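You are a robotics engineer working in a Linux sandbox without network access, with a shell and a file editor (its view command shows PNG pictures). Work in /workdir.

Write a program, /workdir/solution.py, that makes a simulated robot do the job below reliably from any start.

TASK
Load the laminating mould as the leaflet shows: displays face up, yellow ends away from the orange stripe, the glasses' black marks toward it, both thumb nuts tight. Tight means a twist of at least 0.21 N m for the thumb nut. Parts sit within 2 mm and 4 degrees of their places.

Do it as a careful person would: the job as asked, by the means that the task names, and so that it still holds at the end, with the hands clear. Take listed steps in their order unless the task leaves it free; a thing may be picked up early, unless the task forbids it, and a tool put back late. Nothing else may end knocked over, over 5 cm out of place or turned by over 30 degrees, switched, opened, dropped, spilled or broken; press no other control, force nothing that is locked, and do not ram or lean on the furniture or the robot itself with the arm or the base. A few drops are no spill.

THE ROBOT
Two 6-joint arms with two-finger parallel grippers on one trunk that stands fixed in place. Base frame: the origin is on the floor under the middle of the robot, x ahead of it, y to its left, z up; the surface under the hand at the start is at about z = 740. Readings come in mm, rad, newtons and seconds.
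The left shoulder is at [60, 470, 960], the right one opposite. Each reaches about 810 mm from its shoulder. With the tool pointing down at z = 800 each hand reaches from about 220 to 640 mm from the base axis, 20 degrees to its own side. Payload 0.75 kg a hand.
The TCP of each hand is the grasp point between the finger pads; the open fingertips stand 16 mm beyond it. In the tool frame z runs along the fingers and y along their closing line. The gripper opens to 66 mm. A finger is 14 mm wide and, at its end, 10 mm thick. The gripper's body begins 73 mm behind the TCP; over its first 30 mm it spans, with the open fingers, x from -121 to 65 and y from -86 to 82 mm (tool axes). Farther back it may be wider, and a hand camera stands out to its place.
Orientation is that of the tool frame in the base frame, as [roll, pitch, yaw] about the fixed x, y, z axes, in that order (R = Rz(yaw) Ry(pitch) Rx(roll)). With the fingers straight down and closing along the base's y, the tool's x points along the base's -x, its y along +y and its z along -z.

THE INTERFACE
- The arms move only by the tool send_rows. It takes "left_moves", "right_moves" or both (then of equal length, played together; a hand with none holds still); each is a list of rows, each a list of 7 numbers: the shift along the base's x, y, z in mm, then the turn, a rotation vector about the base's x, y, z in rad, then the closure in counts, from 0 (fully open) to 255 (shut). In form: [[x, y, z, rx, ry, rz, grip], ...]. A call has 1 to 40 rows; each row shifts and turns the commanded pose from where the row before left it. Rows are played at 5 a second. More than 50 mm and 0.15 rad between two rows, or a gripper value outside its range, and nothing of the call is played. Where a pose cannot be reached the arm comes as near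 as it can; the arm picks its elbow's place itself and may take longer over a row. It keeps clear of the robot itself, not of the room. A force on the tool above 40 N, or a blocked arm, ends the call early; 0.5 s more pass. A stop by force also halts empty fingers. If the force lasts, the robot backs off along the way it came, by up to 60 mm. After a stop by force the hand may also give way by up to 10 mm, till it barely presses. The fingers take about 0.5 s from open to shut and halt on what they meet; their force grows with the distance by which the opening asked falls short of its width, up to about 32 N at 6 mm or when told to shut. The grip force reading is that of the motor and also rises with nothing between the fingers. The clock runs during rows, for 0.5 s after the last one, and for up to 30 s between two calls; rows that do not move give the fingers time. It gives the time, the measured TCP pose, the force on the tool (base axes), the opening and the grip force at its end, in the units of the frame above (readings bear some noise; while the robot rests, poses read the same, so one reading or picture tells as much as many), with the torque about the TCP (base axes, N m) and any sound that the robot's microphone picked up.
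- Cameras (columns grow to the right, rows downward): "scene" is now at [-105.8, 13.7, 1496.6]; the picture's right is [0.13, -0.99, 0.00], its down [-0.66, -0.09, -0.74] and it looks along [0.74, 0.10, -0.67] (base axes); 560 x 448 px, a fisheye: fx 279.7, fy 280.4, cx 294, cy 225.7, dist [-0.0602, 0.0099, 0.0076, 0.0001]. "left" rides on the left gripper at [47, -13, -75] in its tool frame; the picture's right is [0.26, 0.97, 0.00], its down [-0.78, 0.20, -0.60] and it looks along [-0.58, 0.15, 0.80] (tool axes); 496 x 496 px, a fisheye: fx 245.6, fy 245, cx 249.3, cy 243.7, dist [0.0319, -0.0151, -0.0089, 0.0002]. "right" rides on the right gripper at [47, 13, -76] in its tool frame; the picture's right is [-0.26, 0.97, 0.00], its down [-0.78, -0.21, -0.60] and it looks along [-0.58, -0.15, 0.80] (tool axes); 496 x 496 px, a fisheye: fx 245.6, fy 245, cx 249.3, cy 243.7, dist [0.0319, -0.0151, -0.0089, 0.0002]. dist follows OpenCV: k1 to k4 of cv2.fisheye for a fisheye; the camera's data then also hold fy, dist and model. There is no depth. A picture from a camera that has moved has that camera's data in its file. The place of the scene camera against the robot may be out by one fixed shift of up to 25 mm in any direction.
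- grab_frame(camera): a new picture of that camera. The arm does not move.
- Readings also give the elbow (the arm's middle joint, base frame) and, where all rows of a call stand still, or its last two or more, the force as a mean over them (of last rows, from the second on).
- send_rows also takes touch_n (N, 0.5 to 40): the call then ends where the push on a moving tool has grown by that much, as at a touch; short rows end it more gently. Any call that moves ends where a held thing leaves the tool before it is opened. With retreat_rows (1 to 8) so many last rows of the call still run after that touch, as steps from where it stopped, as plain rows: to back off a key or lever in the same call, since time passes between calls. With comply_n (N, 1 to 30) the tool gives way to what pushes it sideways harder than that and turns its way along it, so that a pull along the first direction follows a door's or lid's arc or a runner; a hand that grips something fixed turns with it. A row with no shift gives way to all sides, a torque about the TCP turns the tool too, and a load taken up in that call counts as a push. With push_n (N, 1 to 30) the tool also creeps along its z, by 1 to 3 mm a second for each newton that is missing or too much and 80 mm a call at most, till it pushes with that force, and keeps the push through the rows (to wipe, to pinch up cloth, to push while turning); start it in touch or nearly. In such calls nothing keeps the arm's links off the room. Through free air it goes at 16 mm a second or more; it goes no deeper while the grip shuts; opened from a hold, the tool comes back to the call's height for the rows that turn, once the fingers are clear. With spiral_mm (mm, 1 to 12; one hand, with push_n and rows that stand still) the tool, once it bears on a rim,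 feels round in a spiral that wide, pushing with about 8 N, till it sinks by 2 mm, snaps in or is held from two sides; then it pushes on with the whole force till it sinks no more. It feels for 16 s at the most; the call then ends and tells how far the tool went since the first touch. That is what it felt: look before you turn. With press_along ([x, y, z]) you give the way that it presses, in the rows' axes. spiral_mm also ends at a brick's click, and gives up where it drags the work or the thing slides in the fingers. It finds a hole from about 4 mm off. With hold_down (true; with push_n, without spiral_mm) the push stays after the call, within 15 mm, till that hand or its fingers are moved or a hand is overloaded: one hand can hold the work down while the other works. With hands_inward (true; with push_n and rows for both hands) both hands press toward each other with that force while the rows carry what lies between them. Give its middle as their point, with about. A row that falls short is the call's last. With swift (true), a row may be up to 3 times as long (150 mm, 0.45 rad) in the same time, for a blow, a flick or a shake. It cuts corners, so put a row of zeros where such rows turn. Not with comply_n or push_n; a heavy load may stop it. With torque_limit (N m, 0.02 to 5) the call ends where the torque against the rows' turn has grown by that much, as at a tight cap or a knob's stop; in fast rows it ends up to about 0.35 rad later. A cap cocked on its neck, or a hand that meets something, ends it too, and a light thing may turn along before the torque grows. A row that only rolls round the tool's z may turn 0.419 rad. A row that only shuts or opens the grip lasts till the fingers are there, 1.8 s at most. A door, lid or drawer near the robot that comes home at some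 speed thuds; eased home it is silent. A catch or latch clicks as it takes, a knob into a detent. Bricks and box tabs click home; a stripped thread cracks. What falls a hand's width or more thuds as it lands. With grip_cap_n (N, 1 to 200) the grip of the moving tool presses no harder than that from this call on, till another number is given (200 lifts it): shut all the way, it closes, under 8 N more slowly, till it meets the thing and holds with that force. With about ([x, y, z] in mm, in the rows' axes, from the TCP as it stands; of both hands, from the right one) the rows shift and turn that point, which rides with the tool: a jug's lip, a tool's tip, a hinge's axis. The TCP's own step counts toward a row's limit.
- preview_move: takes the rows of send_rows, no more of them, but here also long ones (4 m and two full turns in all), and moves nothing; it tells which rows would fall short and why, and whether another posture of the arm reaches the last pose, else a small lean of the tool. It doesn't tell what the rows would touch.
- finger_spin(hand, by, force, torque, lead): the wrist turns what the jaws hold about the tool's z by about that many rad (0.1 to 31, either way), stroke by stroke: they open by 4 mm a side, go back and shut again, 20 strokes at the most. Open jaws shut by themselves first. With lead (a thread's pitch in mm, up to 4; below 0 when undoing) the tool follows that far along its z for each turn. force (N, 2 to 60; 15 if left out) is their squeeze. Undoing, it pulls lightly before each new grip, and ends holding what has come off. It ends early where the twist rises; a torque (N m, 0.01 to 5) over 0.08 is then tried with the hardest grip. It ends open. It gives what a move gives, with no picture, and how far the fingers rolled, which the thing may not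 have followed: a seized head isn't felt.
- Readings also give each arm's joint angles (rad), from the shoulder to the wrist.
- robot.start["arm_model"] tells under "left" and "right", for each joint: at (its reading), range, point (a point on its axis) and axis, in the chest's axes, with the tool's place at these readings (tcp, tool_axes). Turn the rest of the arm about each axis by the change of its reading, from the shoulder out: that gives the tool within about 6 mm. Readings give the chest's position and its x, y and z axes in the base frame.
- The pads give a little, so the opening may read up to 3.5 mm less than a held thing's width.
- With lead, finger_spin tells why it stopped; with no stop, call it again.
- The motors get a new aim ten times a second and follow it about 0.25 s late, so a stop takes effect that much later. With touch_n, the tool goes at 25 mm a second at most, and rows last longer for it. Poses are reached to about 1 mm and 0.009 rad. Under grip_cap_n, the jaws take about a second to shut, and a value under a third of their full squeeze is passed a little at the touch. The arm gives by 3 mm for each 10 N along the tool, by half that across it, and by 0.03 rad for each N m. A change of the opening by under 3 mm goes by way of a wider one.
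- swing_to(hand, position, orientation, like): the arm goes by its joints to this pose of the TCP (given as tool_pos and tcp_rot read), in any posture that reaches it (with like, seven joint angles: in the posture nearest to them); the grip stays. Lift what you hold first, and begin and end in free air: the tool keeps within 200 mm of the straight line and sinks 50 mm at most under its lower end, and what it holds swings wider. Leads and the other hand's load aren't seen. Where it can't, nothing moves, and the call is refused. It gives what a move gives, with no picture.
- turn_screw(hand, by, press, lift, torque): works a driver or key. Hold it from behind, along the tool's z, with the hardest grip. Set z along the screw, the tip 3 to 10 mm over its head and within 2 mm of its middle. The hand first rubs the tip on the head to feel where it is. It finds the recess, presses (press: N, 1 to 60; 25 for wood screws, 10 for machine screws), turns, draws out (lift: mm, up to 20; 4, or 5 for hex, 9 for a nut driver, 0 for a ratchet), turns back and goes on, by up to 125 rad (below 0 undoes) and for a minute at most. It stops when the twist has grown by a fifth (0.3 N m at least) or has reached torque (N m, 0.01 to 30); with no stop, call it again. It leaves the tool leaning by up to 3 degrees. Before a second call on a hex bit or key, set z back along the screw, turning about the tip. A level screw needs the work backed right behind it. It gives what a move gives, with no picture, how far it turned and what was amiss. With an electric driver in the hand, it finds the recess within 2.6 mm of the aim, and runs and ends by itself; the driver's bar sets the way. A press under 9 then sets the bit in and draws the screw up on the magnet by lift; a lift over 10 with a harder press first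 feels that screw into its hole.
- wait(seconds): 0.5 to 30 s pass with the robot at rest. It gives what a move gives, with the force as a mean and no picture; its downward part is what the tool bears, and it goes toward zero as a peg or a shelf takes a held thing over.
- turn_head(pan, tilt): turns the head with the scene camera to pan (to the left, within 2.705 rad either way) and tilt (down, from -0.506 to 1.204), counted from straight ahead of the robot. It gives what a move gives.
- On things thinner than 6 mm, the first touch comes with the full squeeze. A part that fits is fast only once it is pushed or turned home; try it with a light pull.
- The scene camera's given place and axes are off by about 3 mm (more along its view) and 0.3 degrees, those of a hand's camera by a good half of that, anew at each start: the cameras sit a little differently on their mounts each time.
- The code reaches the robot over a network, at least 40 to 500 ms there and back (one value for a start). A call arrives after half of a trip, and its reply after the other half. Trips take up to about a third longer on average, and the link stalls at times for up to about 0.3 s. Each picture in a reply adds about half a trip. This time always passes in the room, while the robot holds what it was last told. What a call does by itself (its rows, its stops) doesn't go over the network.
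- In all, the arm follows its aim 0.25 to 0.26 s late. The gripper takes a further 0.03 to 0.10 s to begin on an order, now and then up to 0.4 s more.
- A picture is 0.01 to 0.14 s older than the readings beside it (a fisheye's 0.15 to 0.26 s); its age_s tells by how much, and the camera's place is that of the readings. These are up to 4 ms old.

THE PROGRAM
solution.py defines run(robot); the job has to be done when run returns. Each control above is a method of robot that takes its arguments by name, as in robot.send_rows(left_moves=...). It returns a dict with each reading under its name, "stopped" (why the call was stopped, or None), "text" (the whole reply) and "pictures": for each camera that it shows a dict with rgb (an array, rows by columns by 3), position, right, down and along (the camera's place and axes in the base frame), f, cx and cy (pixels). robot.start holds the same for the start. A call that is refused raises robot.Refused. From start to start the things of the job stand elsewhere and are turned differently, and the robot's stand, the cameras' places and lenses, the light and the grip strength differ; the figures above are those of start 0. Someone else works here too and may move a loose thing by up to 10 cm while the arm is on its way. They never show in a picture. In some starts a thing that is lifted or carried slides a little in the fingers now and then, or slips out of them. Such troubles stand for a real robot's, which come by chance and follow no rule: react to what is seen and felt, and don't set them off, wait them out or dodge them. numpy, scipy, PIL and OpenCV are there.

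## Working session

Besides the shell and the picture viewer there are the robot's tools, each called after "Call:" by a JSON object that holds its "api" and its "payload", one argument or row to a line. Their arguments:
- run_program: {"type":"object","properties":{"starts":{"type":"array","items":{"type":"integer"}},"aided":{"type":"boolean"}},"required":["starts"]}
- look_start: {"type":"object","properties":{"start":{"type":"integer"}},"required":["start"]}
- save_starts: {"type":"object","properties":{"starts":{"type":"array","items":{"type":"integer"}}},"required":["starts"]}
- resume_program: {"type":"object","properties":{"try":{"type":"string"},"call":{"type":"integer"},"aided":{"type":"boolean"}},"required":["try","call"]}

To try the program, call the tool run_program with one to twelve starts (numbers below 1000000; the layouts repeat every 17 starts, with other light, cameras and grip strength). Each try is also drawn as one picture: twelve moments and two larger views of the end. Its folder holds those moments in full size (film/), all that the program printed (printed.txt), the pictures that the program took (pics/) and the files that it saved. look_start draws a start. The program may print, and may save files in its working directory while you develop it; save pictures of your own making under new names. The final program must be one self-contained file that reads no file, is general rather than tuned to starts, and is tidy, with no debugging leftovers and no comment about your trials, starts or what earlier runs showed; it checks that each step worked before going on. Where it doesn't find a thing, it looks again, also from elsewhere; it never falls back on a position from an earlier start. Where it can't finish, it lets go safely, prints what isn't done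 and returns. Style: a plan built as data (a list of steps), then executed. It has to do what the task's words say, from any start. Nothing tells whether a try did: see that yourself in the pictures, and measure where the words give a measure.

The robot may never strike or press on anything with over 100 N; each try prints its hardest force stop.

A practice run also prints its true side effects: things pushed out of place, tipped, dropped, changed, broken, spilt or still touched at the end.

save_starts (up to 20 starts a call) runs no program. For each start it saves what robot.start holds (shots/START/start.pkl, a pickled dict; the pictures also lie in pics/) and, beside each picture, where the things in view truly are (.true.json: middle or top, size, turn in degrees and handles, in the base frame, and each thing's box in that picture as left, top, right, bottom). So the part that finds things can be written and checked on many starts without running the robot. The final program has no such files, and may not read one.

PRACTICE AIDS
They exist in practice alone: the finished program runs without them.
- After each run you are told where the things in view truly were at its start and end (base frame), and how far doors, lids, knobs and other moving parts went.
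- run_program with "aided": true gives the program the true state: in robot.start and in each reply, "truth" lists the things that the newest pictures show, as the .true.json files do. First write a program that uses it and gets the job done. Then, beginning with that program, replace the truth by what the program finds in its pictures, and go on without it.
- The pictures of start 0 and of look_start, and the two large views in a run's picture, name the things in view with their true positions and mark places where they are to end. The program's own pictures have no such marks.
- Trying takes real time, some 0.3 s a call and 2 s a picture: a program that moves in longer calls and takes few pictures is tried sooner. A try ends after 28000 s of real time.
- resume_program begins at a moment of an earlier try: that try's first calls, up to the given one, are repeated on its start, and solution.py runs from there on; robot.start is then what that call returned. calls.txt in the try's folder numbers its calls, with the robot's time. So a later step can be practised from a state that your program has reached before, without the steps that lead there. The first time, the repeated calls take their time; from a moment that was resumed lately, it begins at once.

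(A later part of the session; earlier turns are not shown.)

View /workdir/pics/a.png

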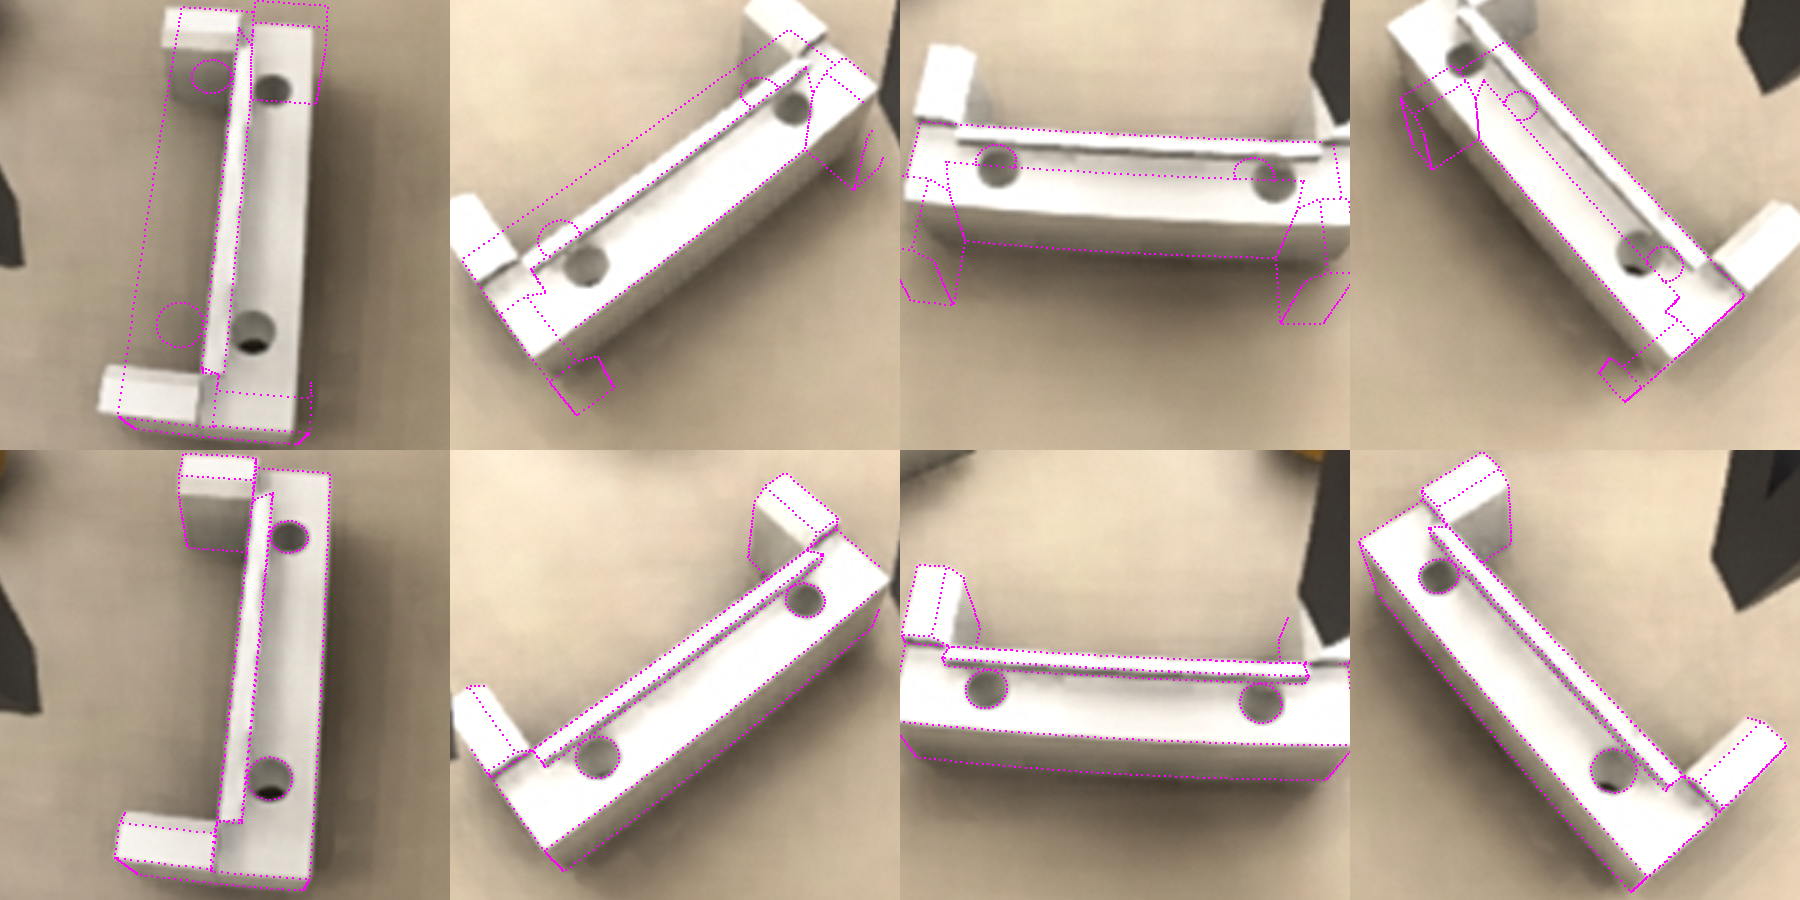

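View /workdir/pics/b.png

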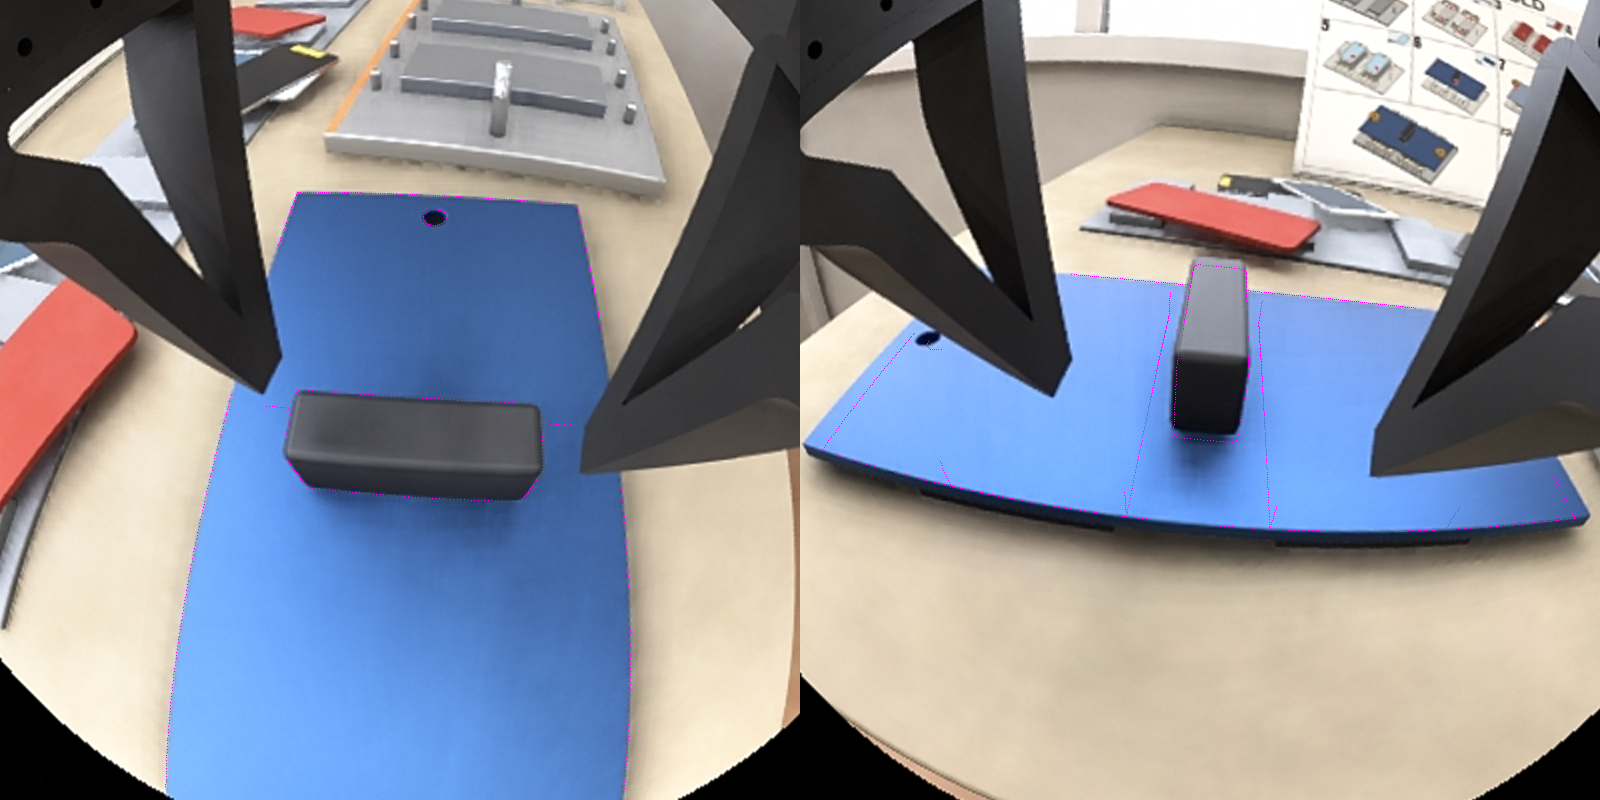

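View /workdir/pics/c.png

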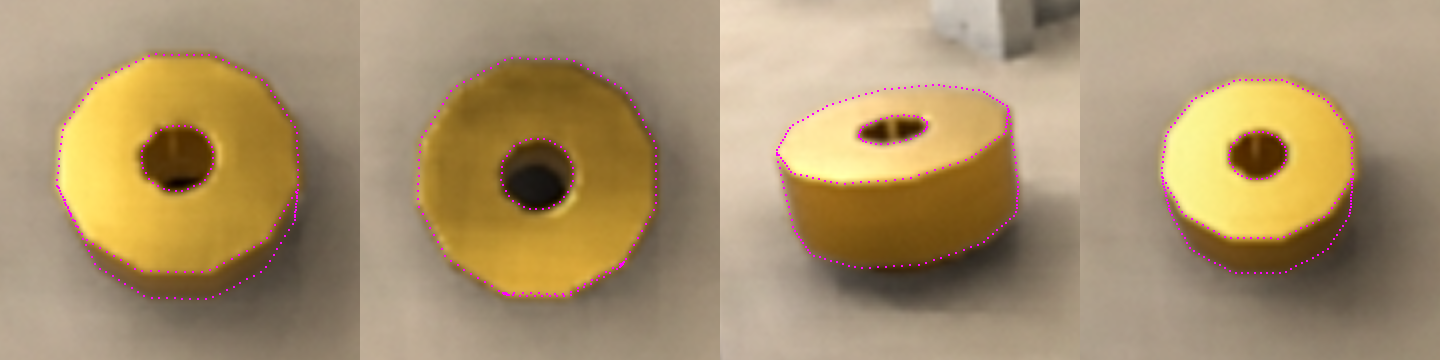

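```bash
cd /workdir && ls -la . src dev runs && cat src/10_math.py src/20_solids.py
```

```text
.:
total 44
drwxr-xr-x  8 agent agent 4096 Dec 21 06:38 .
drwxr-xr-x 22 root  root  4096 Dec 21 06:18 ..
drwxr-xr-x  2 agent agent 4096 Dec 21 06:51 dev
drwxr-xr-x  2 agent agent 4096 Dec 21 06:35 pics
drwxr-xr-x  6 agent agent 4096 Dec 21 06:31 runs
drwxr-xr-x 19 agent agent 4096 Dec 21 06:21 shots
-rw-r--r--  1 agent agent 4348 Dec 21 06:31 solution.py
drwxr-xr-x  2 agent agent 4096 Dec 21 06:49 src
drwxr-xr-x  3 agent agent 4096 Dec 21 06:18 start0

dev:
total 76
drwxr-xr-x 2 agent agent  4096 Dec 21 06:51 .
drwxr-xr-x 8 agent agent  4096 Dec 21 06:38 ..
-rw-r--r-- 1 agent agent  4879 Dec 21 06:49 ba.py
-rw-r--r-- 1 agent agent   271 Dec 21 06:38 build.py
-rw-r--r-- 1 agent agent  1020 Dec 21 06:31 head.py
-rw-r--r-- 1 agent agent  1719 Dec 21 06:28 kin.py
-rw-r--r-- 1 agent agent 19993 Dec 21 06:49 lib.py
-rw-r--r-- 1 agent agent  1991 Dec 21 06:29 reach.py
-rw-r--r-- 1 agent agent  5040 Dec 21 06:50 t1.pkl
-rw-r--r-- 1 agent agent  1638 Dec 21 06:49 t1.py
-rw-r--r-- 1 agent agent  2664 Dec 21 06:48 t2.py
-rw-r--r-- 1 agent agent  2520 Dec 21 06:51 t3.py
-rw-r--r-- 1 agent agent  1157 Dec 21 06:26 u.py

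runs:
total 24
drwxr-xr-x 6 agent agent 4096 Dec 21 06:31 .
drwxr-xr-x 8 agent agent 4096 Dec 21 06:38 ..
drwxr-xr-x 3 agent agent 4096 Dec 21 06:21 002_start1
drwxr-xr-x 4 agent agent 4096 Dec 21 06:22 003_start1
drwxr-xr-x 4 agent agent 4096 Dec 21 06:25 004_start1
drwxr-xr-x 4 agent agent 4096 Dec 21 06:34 005_start1

src:
total 36
drwxr-xr-x 2 agent agent 4096 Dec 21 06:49 .
drwxr-xr-x 8 agent agent 4096 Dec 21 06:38 ..
-rw-r--r-- 1 agent agent 1785 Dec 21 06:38 10_math.py
-rw-r--r-- 1 agent agent 5621 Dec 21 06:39 20_solids.py
-rw-r--r-- 1 agent agent 3836 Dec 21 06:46 30_view.py
-rw-r--r-- 1 agent agent 2300 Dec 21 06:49 32_fingers.py
-rw-r--r-- 1 agent agent 6451 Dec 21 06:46 35_fit.py
import itertools
from dataclasses import dataclass, field

import cv2
import numpy as np
from scipy.spatial.transform import Rotation

TABLE = 740.0
HANDS = ("left", "right")
DOWN = np.diag([-1.0, 1.0, -1.0])


# ---------------------------------------------------------------- rigid motions

def rot(v):
    return cv2.Rodrigues(np.array(v, float))[0]


def rotvec(R):
    return Rotation.from_matrix(R).as_rotvec()


def pose(R=None, p=(0, 0, 0)):
    T = np.eye(4)
    if R is not None:
        T[:3, :3] = R
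    T[:3, 3] = p
    return T


def shift(x=0.0, y=0.0, z=0.0):
    return pose(None, (x, y, z))


def flat(x, y, z, yaw=0.0):
    return pose(rot((0, 0, yaw)), (x, y, z))


def inv(T):
    return pose(T[:3, :3].T, -T[:3, :3].T @ T[:3, 3])


def apply(T, points):
    return np.asarray(points, float) @ T[:3, :3].T + T[:3, 3]


def nudge(d):
    """The pose made of the shift d[:3] and the turn d[3:]."""
    return pose(rot(d[3:]), d[:3])


def between(A, B):
    """The d for which A @ nudge(d) is B."""
    D = inv(A) @ B
    return np.r_[D[:3, 3], rotvec(D[:3, :3])]


def adjoint(T):
    """Carries a small nudge of the frame T over to the frame in which T is given."""
    R = T[:3, :3]
    return np.block([[R, np.cross(T[:3, 3], R.T).T], [np.zeros((3, 3)), R]])


def yaw_of(T):
    return np.arctan2(T[1, 0], T[0, 0])


def tilt_of(T):
    return np.arccos(np.clip(T[2, 2], -1, 1))


def wrap(angle):
    return (angle + np.pi) % (2 * np.pi) - np.pi


def unit(v):
    return v / np.maximum(np.linalg.norm(v, axis=-1, keepdims=True), 1e-9)


def norm(v):
    return np.linalg.norm(v, axis=-1)


def spread(mm, degrees):
    """Covariance of a pose from its standard deviations."""
    return np.diag(np.r_[np.ones(3) * mm, np.radians(np.ones(3) * degrees)] ** 2)


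# ---------------------------------------------------------------- solid models

# What rises from outside to inside at an edge: any colour, or one mix of red, green and blue.
ANY, RED, BLUE, YELLOW, LIGHT, DARK = range(6)
MIXES = np.array([[0, 0, 0], [1, -1, 0], [-1.5, 0, 1.5], [0.75, 0.75, -1.5], [0.2, 0.3, 0.5], [-0.33, -0.33, -0.33]], np.float32)


def rect(x0, x1, y0, y1):
    return np.array([[x0, y0], [x1, y0], [x1, y1], [x0, y1]], float)


def disc(x, y, radius, sides=16):
    a = np.arange(sides) * 2 * np.pi / sides
    return np.c_[x + radius * np.cos(a), y + radius * np.sin(a)]


def rounded(hx, hy, radius, steps=4, x=0.0, y=0.0):
    """Outline of a rectangle with round corners, anticlockwise."""
    points = []
    for k, (sx, sy) in enumerate(((1, 1), (-1, 1), (-1, -1), (1, -1))):
        for a in (k + np.arange(steps + 1) / steps) * np.pi / 2:
            points.append([x + sx * (hx - radius) + radius * np.cos(a),
                           y + sy * (hy - radius) + radius * np.sin(a)])
    return np.array(points)


def at_height(outline, z):
    return np.c_[outline, np.full(len(outline), float(z))]


class Solid:
    """A convex body between two outlines. Its edges are (from, to, normal, normal, outline only, cue)."""

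    def __init__(self, low, z0, z1, high=None, edges="top side foot", cue=ANY):
        a, b = at_height(low, z0), at_height(low if high is None else high, z1)
        a2, b2 = np.roll(a, -1, 0), np.roll(b, -1, 0)
        sides = unit(np.cross(b2 - a, b - a2))
        sides *= np.sign(((a - np.r_[a, b].mean(0)) * sides).sum(1))[:, None]
        up = np.array([0, 0, 1.0])
        self.points = np.r_[a, b]
        normals = np.r_[sides, [up, -up]]
        self.planes = np.c_[normals, (self.points @ normals.T).max(0)]
        self.edges = []
        for i, n in enumerate(sides):
            if "top" in edges or "rim" in edges:
                self.edges.append((b[i], b2[i], up, n, "rim" in edges, cue))
            if "foot" in edges:
                self.edges.append((a[i], a2[i], -up, n, False, cue))
            if "side" in edges:
                self.edges.append((a[i], b[i], sides[i - 1], n, sides[i - 1] @ n > 0.6, cue))


def drawn(outline, z, cue=ANY, sides=None):
    """Edges of a mark on a level face."""
    p, up = at_height(outline, z), np.array([0, 0, 1.0])
    return [(p[i], p[(i + 1) % len(p)], up, up, False, cue) for i in sides or range(len(p))]


class Shape:
    """Solids and marks, with sample points along their edges."""

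    def __init__(self, solids, marks=(), step=2.0, counts=None):
        self.solids = solids
        self.planes = np.vstack([s.planes for s in solids])
        self.starts = np.cumsum([0] + [len(s.planes) for s in solids[:-1]])
        self.corners = np.vstack([s.points for s in solids])
        edges = [e for s in solids for e in s.edges] + list(marks)
        if not edges:
            return
        a, b, n1, n2, outline = (np.array([e[k] for e in edges]) for k in range(5))
        self.counts = np.ceil(norm(b - a) / step).astype(int) if counts is None else counts
        self.edge = np.repeat(np.arange(len(edges)), self.counts)
        t = np.concatenate([(np.arange(n) + 0.5) / n for n in self.counts])
        i = self.edge
        self.points = a[i] + t[:, None] * (b - a)[i]
        self.along = unit(b - a)[i]
        self.length = (norm(b - a) / self.counts)[i]
        self.n1, self.n2, self.outline = n1[i], n2[i], outline[i]
        self.cue = np.array([e[5] for e in edges])[i]
        self.marked = (self.n1 * self.n2).sum(1) > 0.9999
        self.outward = unit(np.where(self.marked[:, None], np.cross(self.along, self.n1), self.n1 + self.n2))
        into1, into2 = np.cross(self.along, self.n1), np.cross(self.along, self.n2)
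        into1 *= -np.sign((into1 * self.n2).sum(1))[:, None]
        into2 *= -np.sign((into2 * self.n1).sum(1))[:, None]
        covered = [self.depth(self.points + 0.2 * (n + into)) > 0 for n, into in ((self.n1, into1), (self.n2, into2))]
        beyond = [self.depth(self.points - 0.2 * (n + into)) > 0 for n, into in ((self.n1, into1), (self.n2, into2))]
        standing = self.depth(self.points + 0.2 * self.outward) > 0
        seam = (covered[0] & beyond[1] | covered[1] & beyond[0]) & ~standing
        self.real = self.marked | ~(seam | covered[0] & covered[1])
        self.hollow = standing & ~self.marked

    def depth(self, points):
        """How far each point lies inside the body (negative outside)."""
        out = points @ self.planes[:, :3].T - self.planes[:, 3]
        return -np.maximum.reduceat(out, self.starts, axis=1).min(1)

    def hides(self, eye, points, margin=-0.1):
        """Whether the body, grown by the margin, lies between the eye and each point."""
        room = self.planes[:, 3] + margin - self.planes[:, :3] @ eye
        slope = (points - eye) @ self.planes[:, :3].T
        t = room / np.where(np.abs(slope) < 1e-9, 1e-9, slope)
        enter = np.maximum.reduceat(np.where(slope < 0, t, 0), self.starts, axis=1)
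        leave = np.minimum.reduceat(np.where(slope >= 0, t, 1), self.starts, axis=1)
        return (enter < np.minimum(leave, 1)).any(1)

    def visible(self, eye):
        """Indices of the edge samples that face the eye and that the body itself does not hide."""
        sight = unit(eye - self.points)
        f1, f2 = (sight * self.n1).sum(1), (sight * self.n2).sum(1)
        facing = np.where(self.hollow, (f1 > 0) | (f2 > 0), np.where(self.outline, f1 * f2 < 0, (f1 > 0) | (f2 > 0)))
        i = np.flatnonzero(self.real & facing)
        return i[~self.hides(eye, self.points[i])]
```

```bash
cd /workdir && cat src/30_view.py src/32_fingers.py src/35_fit.py dev/build.py dev/u.py dev/kin.py dev/head.py
```

```text
# ---------------------------------------------------------------- pictures

class View:
    """One picture, with its lens and the pose of its camera."""

    def __init__(self, picture):
        self.rgb = np.asarray(picture["rgb"])
        self.f = np.array([picture["f"], picture["fy"]], float)
        self.c = np.array([picture["cx"], picture["cy"]], float)
        self.k = np.array(picture["dist"], float)
        axes = np.array([picture["right"], picture["down"], picture["along"]]).T
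        self.T = pose(Rotation.from_matrix(axes).as_matrix(), picture["position"])
        self.image = cv2.GaussianBlur(self.rgb.astype(np.float32), (0, 0), 0.6)
        self.maps = {}
        lit = cv2.convexHull(cv2.findNonZero(cv2.medianBlur((self.rgb.max(2) > 40).astype(np.uint8), 5)))
        self.clear = np.zeros(self.rgb.shape[:2], np.uint8)
        cv2.circle(self.clear, tuple(int(v) for v in self.c), int(norm(lit[:, 0] - self.c).max()) - 4, 1, -1)
        self.clear[:3] = self.clear[-3:] = self.clear[:, :3] = self.clear[:, -3:] = 0

    def bend(self, angle):
        a = angle * angle
        return angle * (1 + a * (self.k[0] + a * (self.k[1] + a * (self.k[2] + a * self.k[3]))))

    def project(self, points):
        """Pixels of points that are given in the camera's frame."""
        r = np.maximum(np.hypot(points[..., 0], points[..., 1]), 1e-9)
        scale = self.bend(np.minimum(np.arctan2(r, points[..., 2]), 1.45)) / r
        return points[..., :2] * scale[..., None] * self.f + self.c

    def rays(self, pixels):
        m = (np.asarray(pixels, float) - self.c) / self.f
        r = np.maximum(norm(m), 1e-9)
        angles = np.linspace(0, 1.45, 300)
        angle = np.interp(r, self.bend(angles), angles)
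        return np.concatenate([m * (np.sin(angle) / r)[..., None], np.cos(angle)[..., None]], -1)

    def sample(self, pixels, image=None):
        grid = pixels.reshape(len(pixels), -1, 2).astype(np.float32)
        values = cv2.remap(self.image if image is None else image, grid, None, cv2.INTER_LINEAR)
        return values.reshape(pixels.shape[:-1] + values.shape[2:])

    def shows(self, pixels):
        h, w = self.clear.shape
        ij = np.rint(pixels).astype(int)
        return self.clear[np.clip(ij[..., 1], 0, h - 1), np.clip(ij[..., 0], 0, w - 1)] > 0

    def edge_maps(self, cue, blur):
        """For each of 16 inward directions, how near each pixel lies to an edge of that direction (0 to 255)."""
        if (cue, 0) not in self.maps:
            gx, gy = (cv2.Sobel(self.image, cv2.CV_32F, a, b) / 8 for a, b in ((1, 0), (0, 1)))
            if cue == ANY:
                xx, yy, xy = (gx * gx).mean(2), (gy * gy).mean(2), (gx * gy).mean(2)
                size, angle = np.sqrt(xx + yy), 0.5 * np.arctan2(2 * xy, xx - yy)
            else:
                gx, gy = gx @ MIXES[cue], gy @ MIXES[cue]
                size, angle = np.hypot(gx, gy), np.arctan2(gy, gx)
            x, y = np.meshgrid(*(np.arange(n, dtype=np.float32) for n in size.shape[::-1]))
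            ridge = self.clear > 0
            for s in (1, -1):
                ridge &= size >= cv2.remap(size, x + s * np.cos(angle), y + s * np.sin(angle), cv2.INTER_LINEAR)
            strength = ridge * size ** 2 / (size ** 2 + 4.0 ** 2)
            period = np.pi if cue == ANY else 2 * np.pi
            off = [np.abs((angle - k * np.pi / 8 + period / 2) % period - period / 2) for k in range(8 if cue == ANY else 16)]
            self.maps[cue, 0] = [(strength * np.clip(2.2 - 4 * o, 0, 1)).astype(np.float32) for o in off]
        if (cue, blur) not in self.maps:
            maps = [cv2.convertScaleAbs(cv2.GaussianBlur(m, (0, 0), blur), alpha=255 * 2.5 * blur) for m in self.maps[cue, 0]]
            self.maps[cue, blur] = np.array(maps * (2 if cue == ANY else 1))
        return self.maps[cue, blur]


# ---------------------------------------------------------------- the gripper

# One finger in the tool frame, y counted outward from its half of the opening.
TIP_FRONT, TIP_BACK = np.array([9.3, 0.5, 18.1]), np.array([-0.7, 0.1, 17.0])
ROOT_BACK, RIDGE_FRONT = np.array([-26.2, 7.1, -53.6]), np.array([17.4, 20.8, -24.8])
FINGER_PARTS = [
    np.array([TIP_FRONT, TIP_BACK, TIP_FRONT + [0, 1, 0], TIP_BACK + [0, 1.5, 0], RIDGE_FRONT, ROOT_BACK,
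              [18, 4, -25], [19, 26, -34], [19, 5, -54], [19, 28, -54], [-25, 28, -54], [-25, 7, -58]]),
    np.array([[19 + 10.5 * np.cos(a), y, -47 + 10.5 * np.sin(a)] for a in np.arange(12) * np.pi / 6 for y in (6, 28)]),
    np.array(list(itertools.product((-20, 19.5), (6.5, 31), (-73, -52))), float),
]


def on_finger(points, side, gap):
    return points * [1, side, 1] + [0, side * gap / 2, 0]


def mask_gripper(view, eye, gap):
    """Takes the gripper out of a hand camera's picture; eye is the camera's pose in the tool frame."""
    covered = np.zeros_like(view.clear)
    for part in FINGER_PARTS:
        pairs = np.array(list(itertools.combinations(part, 2)))
        for side in (1, -1):
            cloud = pairs[:, :1] + np.linspace(0, 1, 7)[:, None] * (pairs[:, 1:] - pairs[:, :1])
            pixels = view.project(apply(inv(eye), on_finger(cloud.reshape(-1, 3), side, gap)))
            cv2.fillConvexPoly(covered, cv2.convexHull(np.rint(pixels).astype(np.int32)), 1)
    a = np.linspace(0.5, 1.5, 40) * np.pi
    rail = view.project(np.c_[np.cos(a), np.sin(a), np.full(40, 0.05)] @ eye[:3, :3])
    cv2.fillPoly(covered, [np.rint(np.r_[rail, rail[::-1] + [0, 900]]).astype(np.int32)], 1)
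    view.clear[cv2.dilate(covered, np.ones((9, 9), np.uint8)) > 0] = 0


def finger_lines(gap):
    """The sharp edges of both fingers, as a shape in the tool frame."""
    marks = []
    for side in (1, -1):
        for a, b, t0, t1 in ((TIP_FRONT, TIP_BACK, 0.2, 0.8), (TIP_BACK, ROOT_BACK, 0.03, 0.9), (TIP_FRONT, RIDGE_FRONT, 0.05, 0.75)):
            ends = on_finger(np.array([a + t0 * (b - a), a + t1 * (b - a)]), side, gap)
            facing = unit(np.array([47, 0, -75]) - ends[0])
            marks.append((*ends, facing, facing, False, ANY))
    return Shape([Solid(rect(-1, 1, -1, 1), -300, -299, edges="")], marks, step=1.0)


# ---------------------------------------------------------------- fitting a shape to a picture

class Edges:
    """The edge samples of a shape as they should appear, for its pose T in the camera's frame."""

    def __init__(self, view, shape, T, blockers=(), most=700):
        eye = inv(T)[:3, 3]
        i = shape.visible(eye)
        points = apply(T, shape.points[i])
        pixels = view.project(points)
        keep = view.shows(pixels)
        for body, place, margin in blockers:
            back = inv(place)
            keep[keep] = ~body.hides(back[:3, 3], apply(back, points[keep]), margin)
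        pick = np.flatnonzero(keep)
        stride = max(1.0, len(pick) / most)
        pick = pick[(np.arange(int(len(pick) / stride)) * stride).astype(int)]
        self.index = i = i[pick]
        self.pixels, points = pixels[pick], points[pick]
        moved = np.stack([view.project(points + 0.01 * axis) - self.pixels for axis in T[:3, :3].T], 2) / 0.01
        self.flow = np.concatenate([moved, np.cross(shape.points[i][:, None], moved)], 2)
        along = np.einsum("nij,nj->ni", moved, shape.along[i])
        self.weight = np.minimum(norm(along) * shape.length[i] * stride, 8.0)
        self.along = unit(along)
        self.inward = self.along[:, ::-1] * [1, -1]
        outward = np.einsum("nij,nj->ni", moved, shape.outward[i])
        self.inward *= np.where((outward * self.inward).sum(1) > 0, -1, 1)[:, None]
        self.J = np.einsum("ni,nij->nj", self.inward, self.flow)
        sight = eye - shape.points[i]
        outline = (sight * shape.n1[i]).sum(1) * (sight * shape.n2[i]).sum(1) < 0
        self.cue = np.where(outline | shape.marked[i], shape.cue[i], ANY)

    def find(self, view, reach):
        """Offset and strength of the likeliest edge of the picture across each sample."""
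        s = np.arange(-reach - 0.75, reach + 0.76, 0.25)
        line = self.pixels[:, None] + s[:, None] * self.inward[:, None]
        profile = sum(view.sample(line + k * self.along[:, None]) for k in (-1, 0, 1)) / 3
        step, s = profile[:, 4:] - profile[:, :-4], s[3:-3]
        size = np.where(self.cue[:, None] == ANY, norm(step) / 1.73, np.einsum("nkc,nc->nk", step, MIXES[self.cue]))
        a, b, c = size[:, :-2], size[:, 1:-1], size[:, 2:]
        rank = np.where((b >= a) & (b > c) & (b > 1.5), np.sqrt(np.abs(b)) * np.exp(-(s / reach) ** 2), 0)
        best = np.arange(len(rank)), rank.argmax(1)
        a, b, c = a[best], b[best], c[best]
        offset = s[best[1]] + 0.25 * np.clip(0.5 * (a - c) / np.minimum(a - 2 * b + c, -1e-6), -1, 1)
        return offset, np.where(rank[best] > 0, b * b / (b * b + 5.0 ** 2), 0)


@dataclass
class Fit:
    T: np.ndarray           # pose in the camera's frame
    info: np.ndarray        # inverse covariance that the picture alone gives
    share: float            # part of the expected edges that was found
    support: float          # their length in pixels
    cost: float             # squared distance from the prior, in standard deviations


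def search(view, shape, T, cov, blockers, keep=3):
    """The few poses near T at which the shape's edges lie best on those of the picture."""
    e = Edges(view, shape, T, blockers, most=220)
    if len(e.index) < 8:
        return []
    random = np.random.default_rng(0)
    stiffness = e.J.T @ e.J / len(e.J)
    wander = np.sqrt(np.trace(stiffness @ cov))
    if wander < 1.0:
        return [T]
    prior = np.linalg.inv(cov)
    facing = np.rint(np.arctan2(e.inward[:, 1], e.inward[:, 0]) * 8 / np.pi).astype(int) % 16
    weight = e.weight / e.weight.sum() / 255
    flow = e.flow.astype(np.float32)
    height, width = view.clear.shape

    def score(d, blur):
        d = d.astype(np.float32)
        x = np.clip(e.pixels[:, 0] + d @ flow[:, 0].T + 0.5, 0, width - 1).astype(int)
        y = np.clip(e.pixels[:, 1] + d @ flow[:, 1].T + 0.5, 0, height - 1).astype(int)
        total = -0.004 * ((d @ prior) * d).sum(1)
        for cue in np.unique(e.cue):
            k = e.cue == cue
            total += view.edge_maps(cue, blur)[facing[k], y[:, k], x[:, k]] @ weight[k]
        return total

    def distinct(d, blur, count):
        d = d[np.argsort(-score(d, blur))[:400]]
        chosen = []
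        while len(d) and len(chosen) < count:
            chosen.append(d[0])
            d = d[(((d - d[0]) @ stiffness) * (d - d[0])).sum(1) > (0.6 * blur) ** 2]
        return np.array(chosen)

    blurs = [b for b in (5.0, 2.5, 1.3) if b < max(wander, 1.4)]
    d = random.standard_normal((int(np.clip(300 * wander, 600, 4000)), 6)) @ np.linalg.cholesky(cov).T * 1.2
    d[0] = 0
    for blur, count in zip(blurs, (24, 12, 8)[-len(blurs):]):
        d = distinct(d, blur, count)
        for size in (1.0, 0.7, 0.5, 0.35):
            steps = np.linalg.cholesky(np.linalg.inv(prior + 6 * stiffness / (size * 1.5 * blur) ** 2))
            tries = d[:, None] + random.standard_normal((len(d), 40, 6)) @ steps.T
            tries[:, 0] = d
            d = tries[np.arange(len(d)), score(tries.reshape(-1, 6), blur).reshape(len(d), -1).argmax(1)]
    return [T @ nudge(x) for x in distinct(d, 1.3, keep)]


def refine(view, shape, T, start, cov, blockers):
    """Draws the pose from start onto the nearest edges; T and cov are the prior."""
    prior, now = np.linalg.inv(cov), start
    for reach in (4.0, 3.0, 2.0, 1.5):
        e = Edges(view, shape, now, blockers)
        if len(e.index) < 8:
            return None
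        offset, strength = e.find(view, reach)
        trust = e.weight / (3.0 + e.weight.sum() / 150) / 0.3 ** 2
        d, back = np.zeros(6), between(now, T)
        for _ in range(4):
            close = 1 / (1 + ((offset - e.J @ d) / (0.3 * reach)) ** 2)
            w = strength * close * trust
            info = e.J.T @ (e.J * w[:, None])
            d = np.linalg.solve(info + prior, e.J.T @ (w * offset) + prior @ back)
        now = now @ nudge(d)
    found = (strength * np.exp(-((offset - e.J @ d) / 1.0) ** 2) * e.weight).sum()
    back = between(T, now)
    return Fit(now, info, found / e.weight.sum(), found, back @ prior @ back)


def fit(view, shape, T, cov, blockers=()):
    """The best pose of the shape near T, or None where too little of it is in the picture."""
    fits = [refine(view, shape, T, start, cov, blockers) for start in search(view, shape, T, cov, blockers)]
    return max((f for f in fits if f), key=lambda f: f.share - 0.003 * f.cost, default=None)

import glob,sys
parts=[open(f).read() for f in sorted(glob.glob('/workdir/src/[0-8]*.py'))]
open('/workdir/dev/lib.py','w').write(''.join(parts))
if len(sys.argv)>1:
    open('/workdir/solution.py','w').write(''.join(parts)+''.join(open(f).read() for f in sys.argv[1:]))
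import numpy as np, cv2, pickle
np.set_printoptions(precision=3, suppress=True, linewidth=200)
def load(run):
    import glob
    return pickle.load(open(glob.glob(f'/workdir/runs/{run}*/log.pkl')[0],'rb'))
def frames(log):
    out=[]; last=None
    for r in log:
        if 'time' in r: last=r
        for c,p in r['pictures'].items():
            out.append(dict(cam=c,pic=p,read=last,truth=r.get('truth')))
    return out
def sheet(ims,cols,name,scale=1,flip=False,labels=None):
    ims=[np.ascontiguousarray(im[::-1,::-1] if flip else im) for im in ims]
    if scale!=1: ims=[cv2.resize(im,None,fx=scale,fy=scale,interpolation=cv2.INTER_CUBIC if scale>1 else cv2.INTER_AREA) for im in ims]
    H=max(i.shape[0] for i in ims); W=max(i.shape[1] for i in ims)
    rows=(len(ims)+cols-1)//cols
    o=np.zeros((rows*H,cols*W,3),np.uint8)
    for k,im in enumerate(ims):
        if im.ndim==2: im=np.dstack([im]*3)
        y,x=(k//cols)*H,(k%cols)*W
        o[y:y+im.shape[0],x:x+im.shape[1]]=im
        if labels is not None: cv2.putText(o,str(labels[k]),(x+3,y+16),0,0.55,(255,255,0),1,cv2.LINE_AA)
    cv2.imwrite('/workdir/pics/'+name+'.png',o[:,:,::-1])
import numpy as np
from scipy.spatial.transform import Rotation as Rot
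def rot(v): return Rot.from_rotvec(v).as_matrix()
def rotvec(R): return Rot.from_matrix(R).as_rotvec()
def pose(R,p):
    T=np.eye(4); T[:3,:3]=R; T[:3,3]=p; return T
USED=[0,1,3,4,5,6]
class Kin:
    def __init__(s,start,h):
        m=start['arm_model'][h]
        C=np.array(start['chest axes']).T; c=np.array(start['chest position'])
        s.q0=np.array(m['at'])[USED]; s.lim=np.array(m['range'])[USED]
        s.pt=np.array(m['point'])[USED]@C.T+c
        a=np.array(m['axis'])[USED]@C.T; s.ax=a/np.linalg.norm(a,axis=1)[:,None]
        s.T0=pose(Rot.from_matrix(C@np.array(m['tool_axes']).T).as_matrix(),C@np.array(m['tcp'])+c)
    def chain(s,q):
        T=np.eye(4); P=[];A=[];Ts=[]
        for i in range(6):
            P.append(T[:3,:3]@s.pt[i]+T[:3,3]); A.append(T[:3,:3]@s.ax[i])
            R=rot(s.ax[i]*(q[i]-s.q0[i])); T=T@pose(R,s.pt[i]-R@s.pt[i]); Ts.append(T)
        return T@s.T0,np.array(P),np.array(A)
    def fk(s,q): return s.chain(q)[0]
    def jac(s,q):
        T,P,A=s.chain(q)
        return T,np.vstack([np.cross(A,T[:3,3]-P).T,A.T])
    def ik(s,T,q):
        q=np.array(q,float)
        for _ in range(60):
            F,J=s.jac(q)
            e=np.r_[T[:3,3]-F[:3,3],200*rotvec(T[:3,:3]@F[:3,:3].T)]
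            if np.linalg.norm(e)<1e-3: break
            J[3:]*=200
            d=np.linalg.solve(J.T@J+np.eye(6)*10,J.T@e)
            q=np.clip(q+d*min(1,0.4/abs(d).max()),s.lim[:,0],s.lim[:,1])
        return q,np.linalg.norm(e)
def tool(r,h): return pose(Rot.from_euler('xyz',r[h+'_tcp_rot']).as_matrix(),r[h+'_tool_pos'])
def joints(r,h): return np.array(r[h+'_joint angles'])[USED]
DOWN=np.diag([-1,1,-1.])
import pickle
class Dev:
    def __init__(s,robot):
        s.robot=robot; s.log=[robot.start]; s.r=robot.start
        s.cmd={h:tool(robot.start,h) for h in ('left','right')}
        s.g={'left':0,'right':0}
    def go(s,h,T,g=None,hold=2,step=30,**kw):
        if g is not None: s.g[h]=g
        T0=s.cmd[h]; d=T[:3,3]-T0[:3,3]; w=rotvec(T[:3,:3]@T0[:3,:3].T)
        n=int(max(np.linalg.norm(d)/step,np.linalg.norm(w)/0.1))+1
        rows=[[*map(float,d/n),*map(float,w/n),s.g[h]]]*n+[[0,0,0,0,0,0,s.g[h]]]*hold
        while rows:
            r=s.robot.send_rows(**{h+'_moves':rows[:40]},**kw); rows=rows[40:]
        s.cmd[h]=T.copy(); r['cmd']=(h,T.copy()); s.log.append(r); s.r=r
        if r['stopped']: print(r['text'][:200])
        return r
    def look(s,c,tag=''):
        r=s.robot.grab_frame(camera=c); r['tag']=tag; s.log.append(r); return r
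    def save(s): pickle.dump(s.log,open('log.pkl','wb'))
def P(x,y,z,yaw=0,pit=0,roll=0): return pose(rot([0,0,yaw])@rot([0,pit,0])@rot([roll,0,0])@DOWN,[x,y,z])
```

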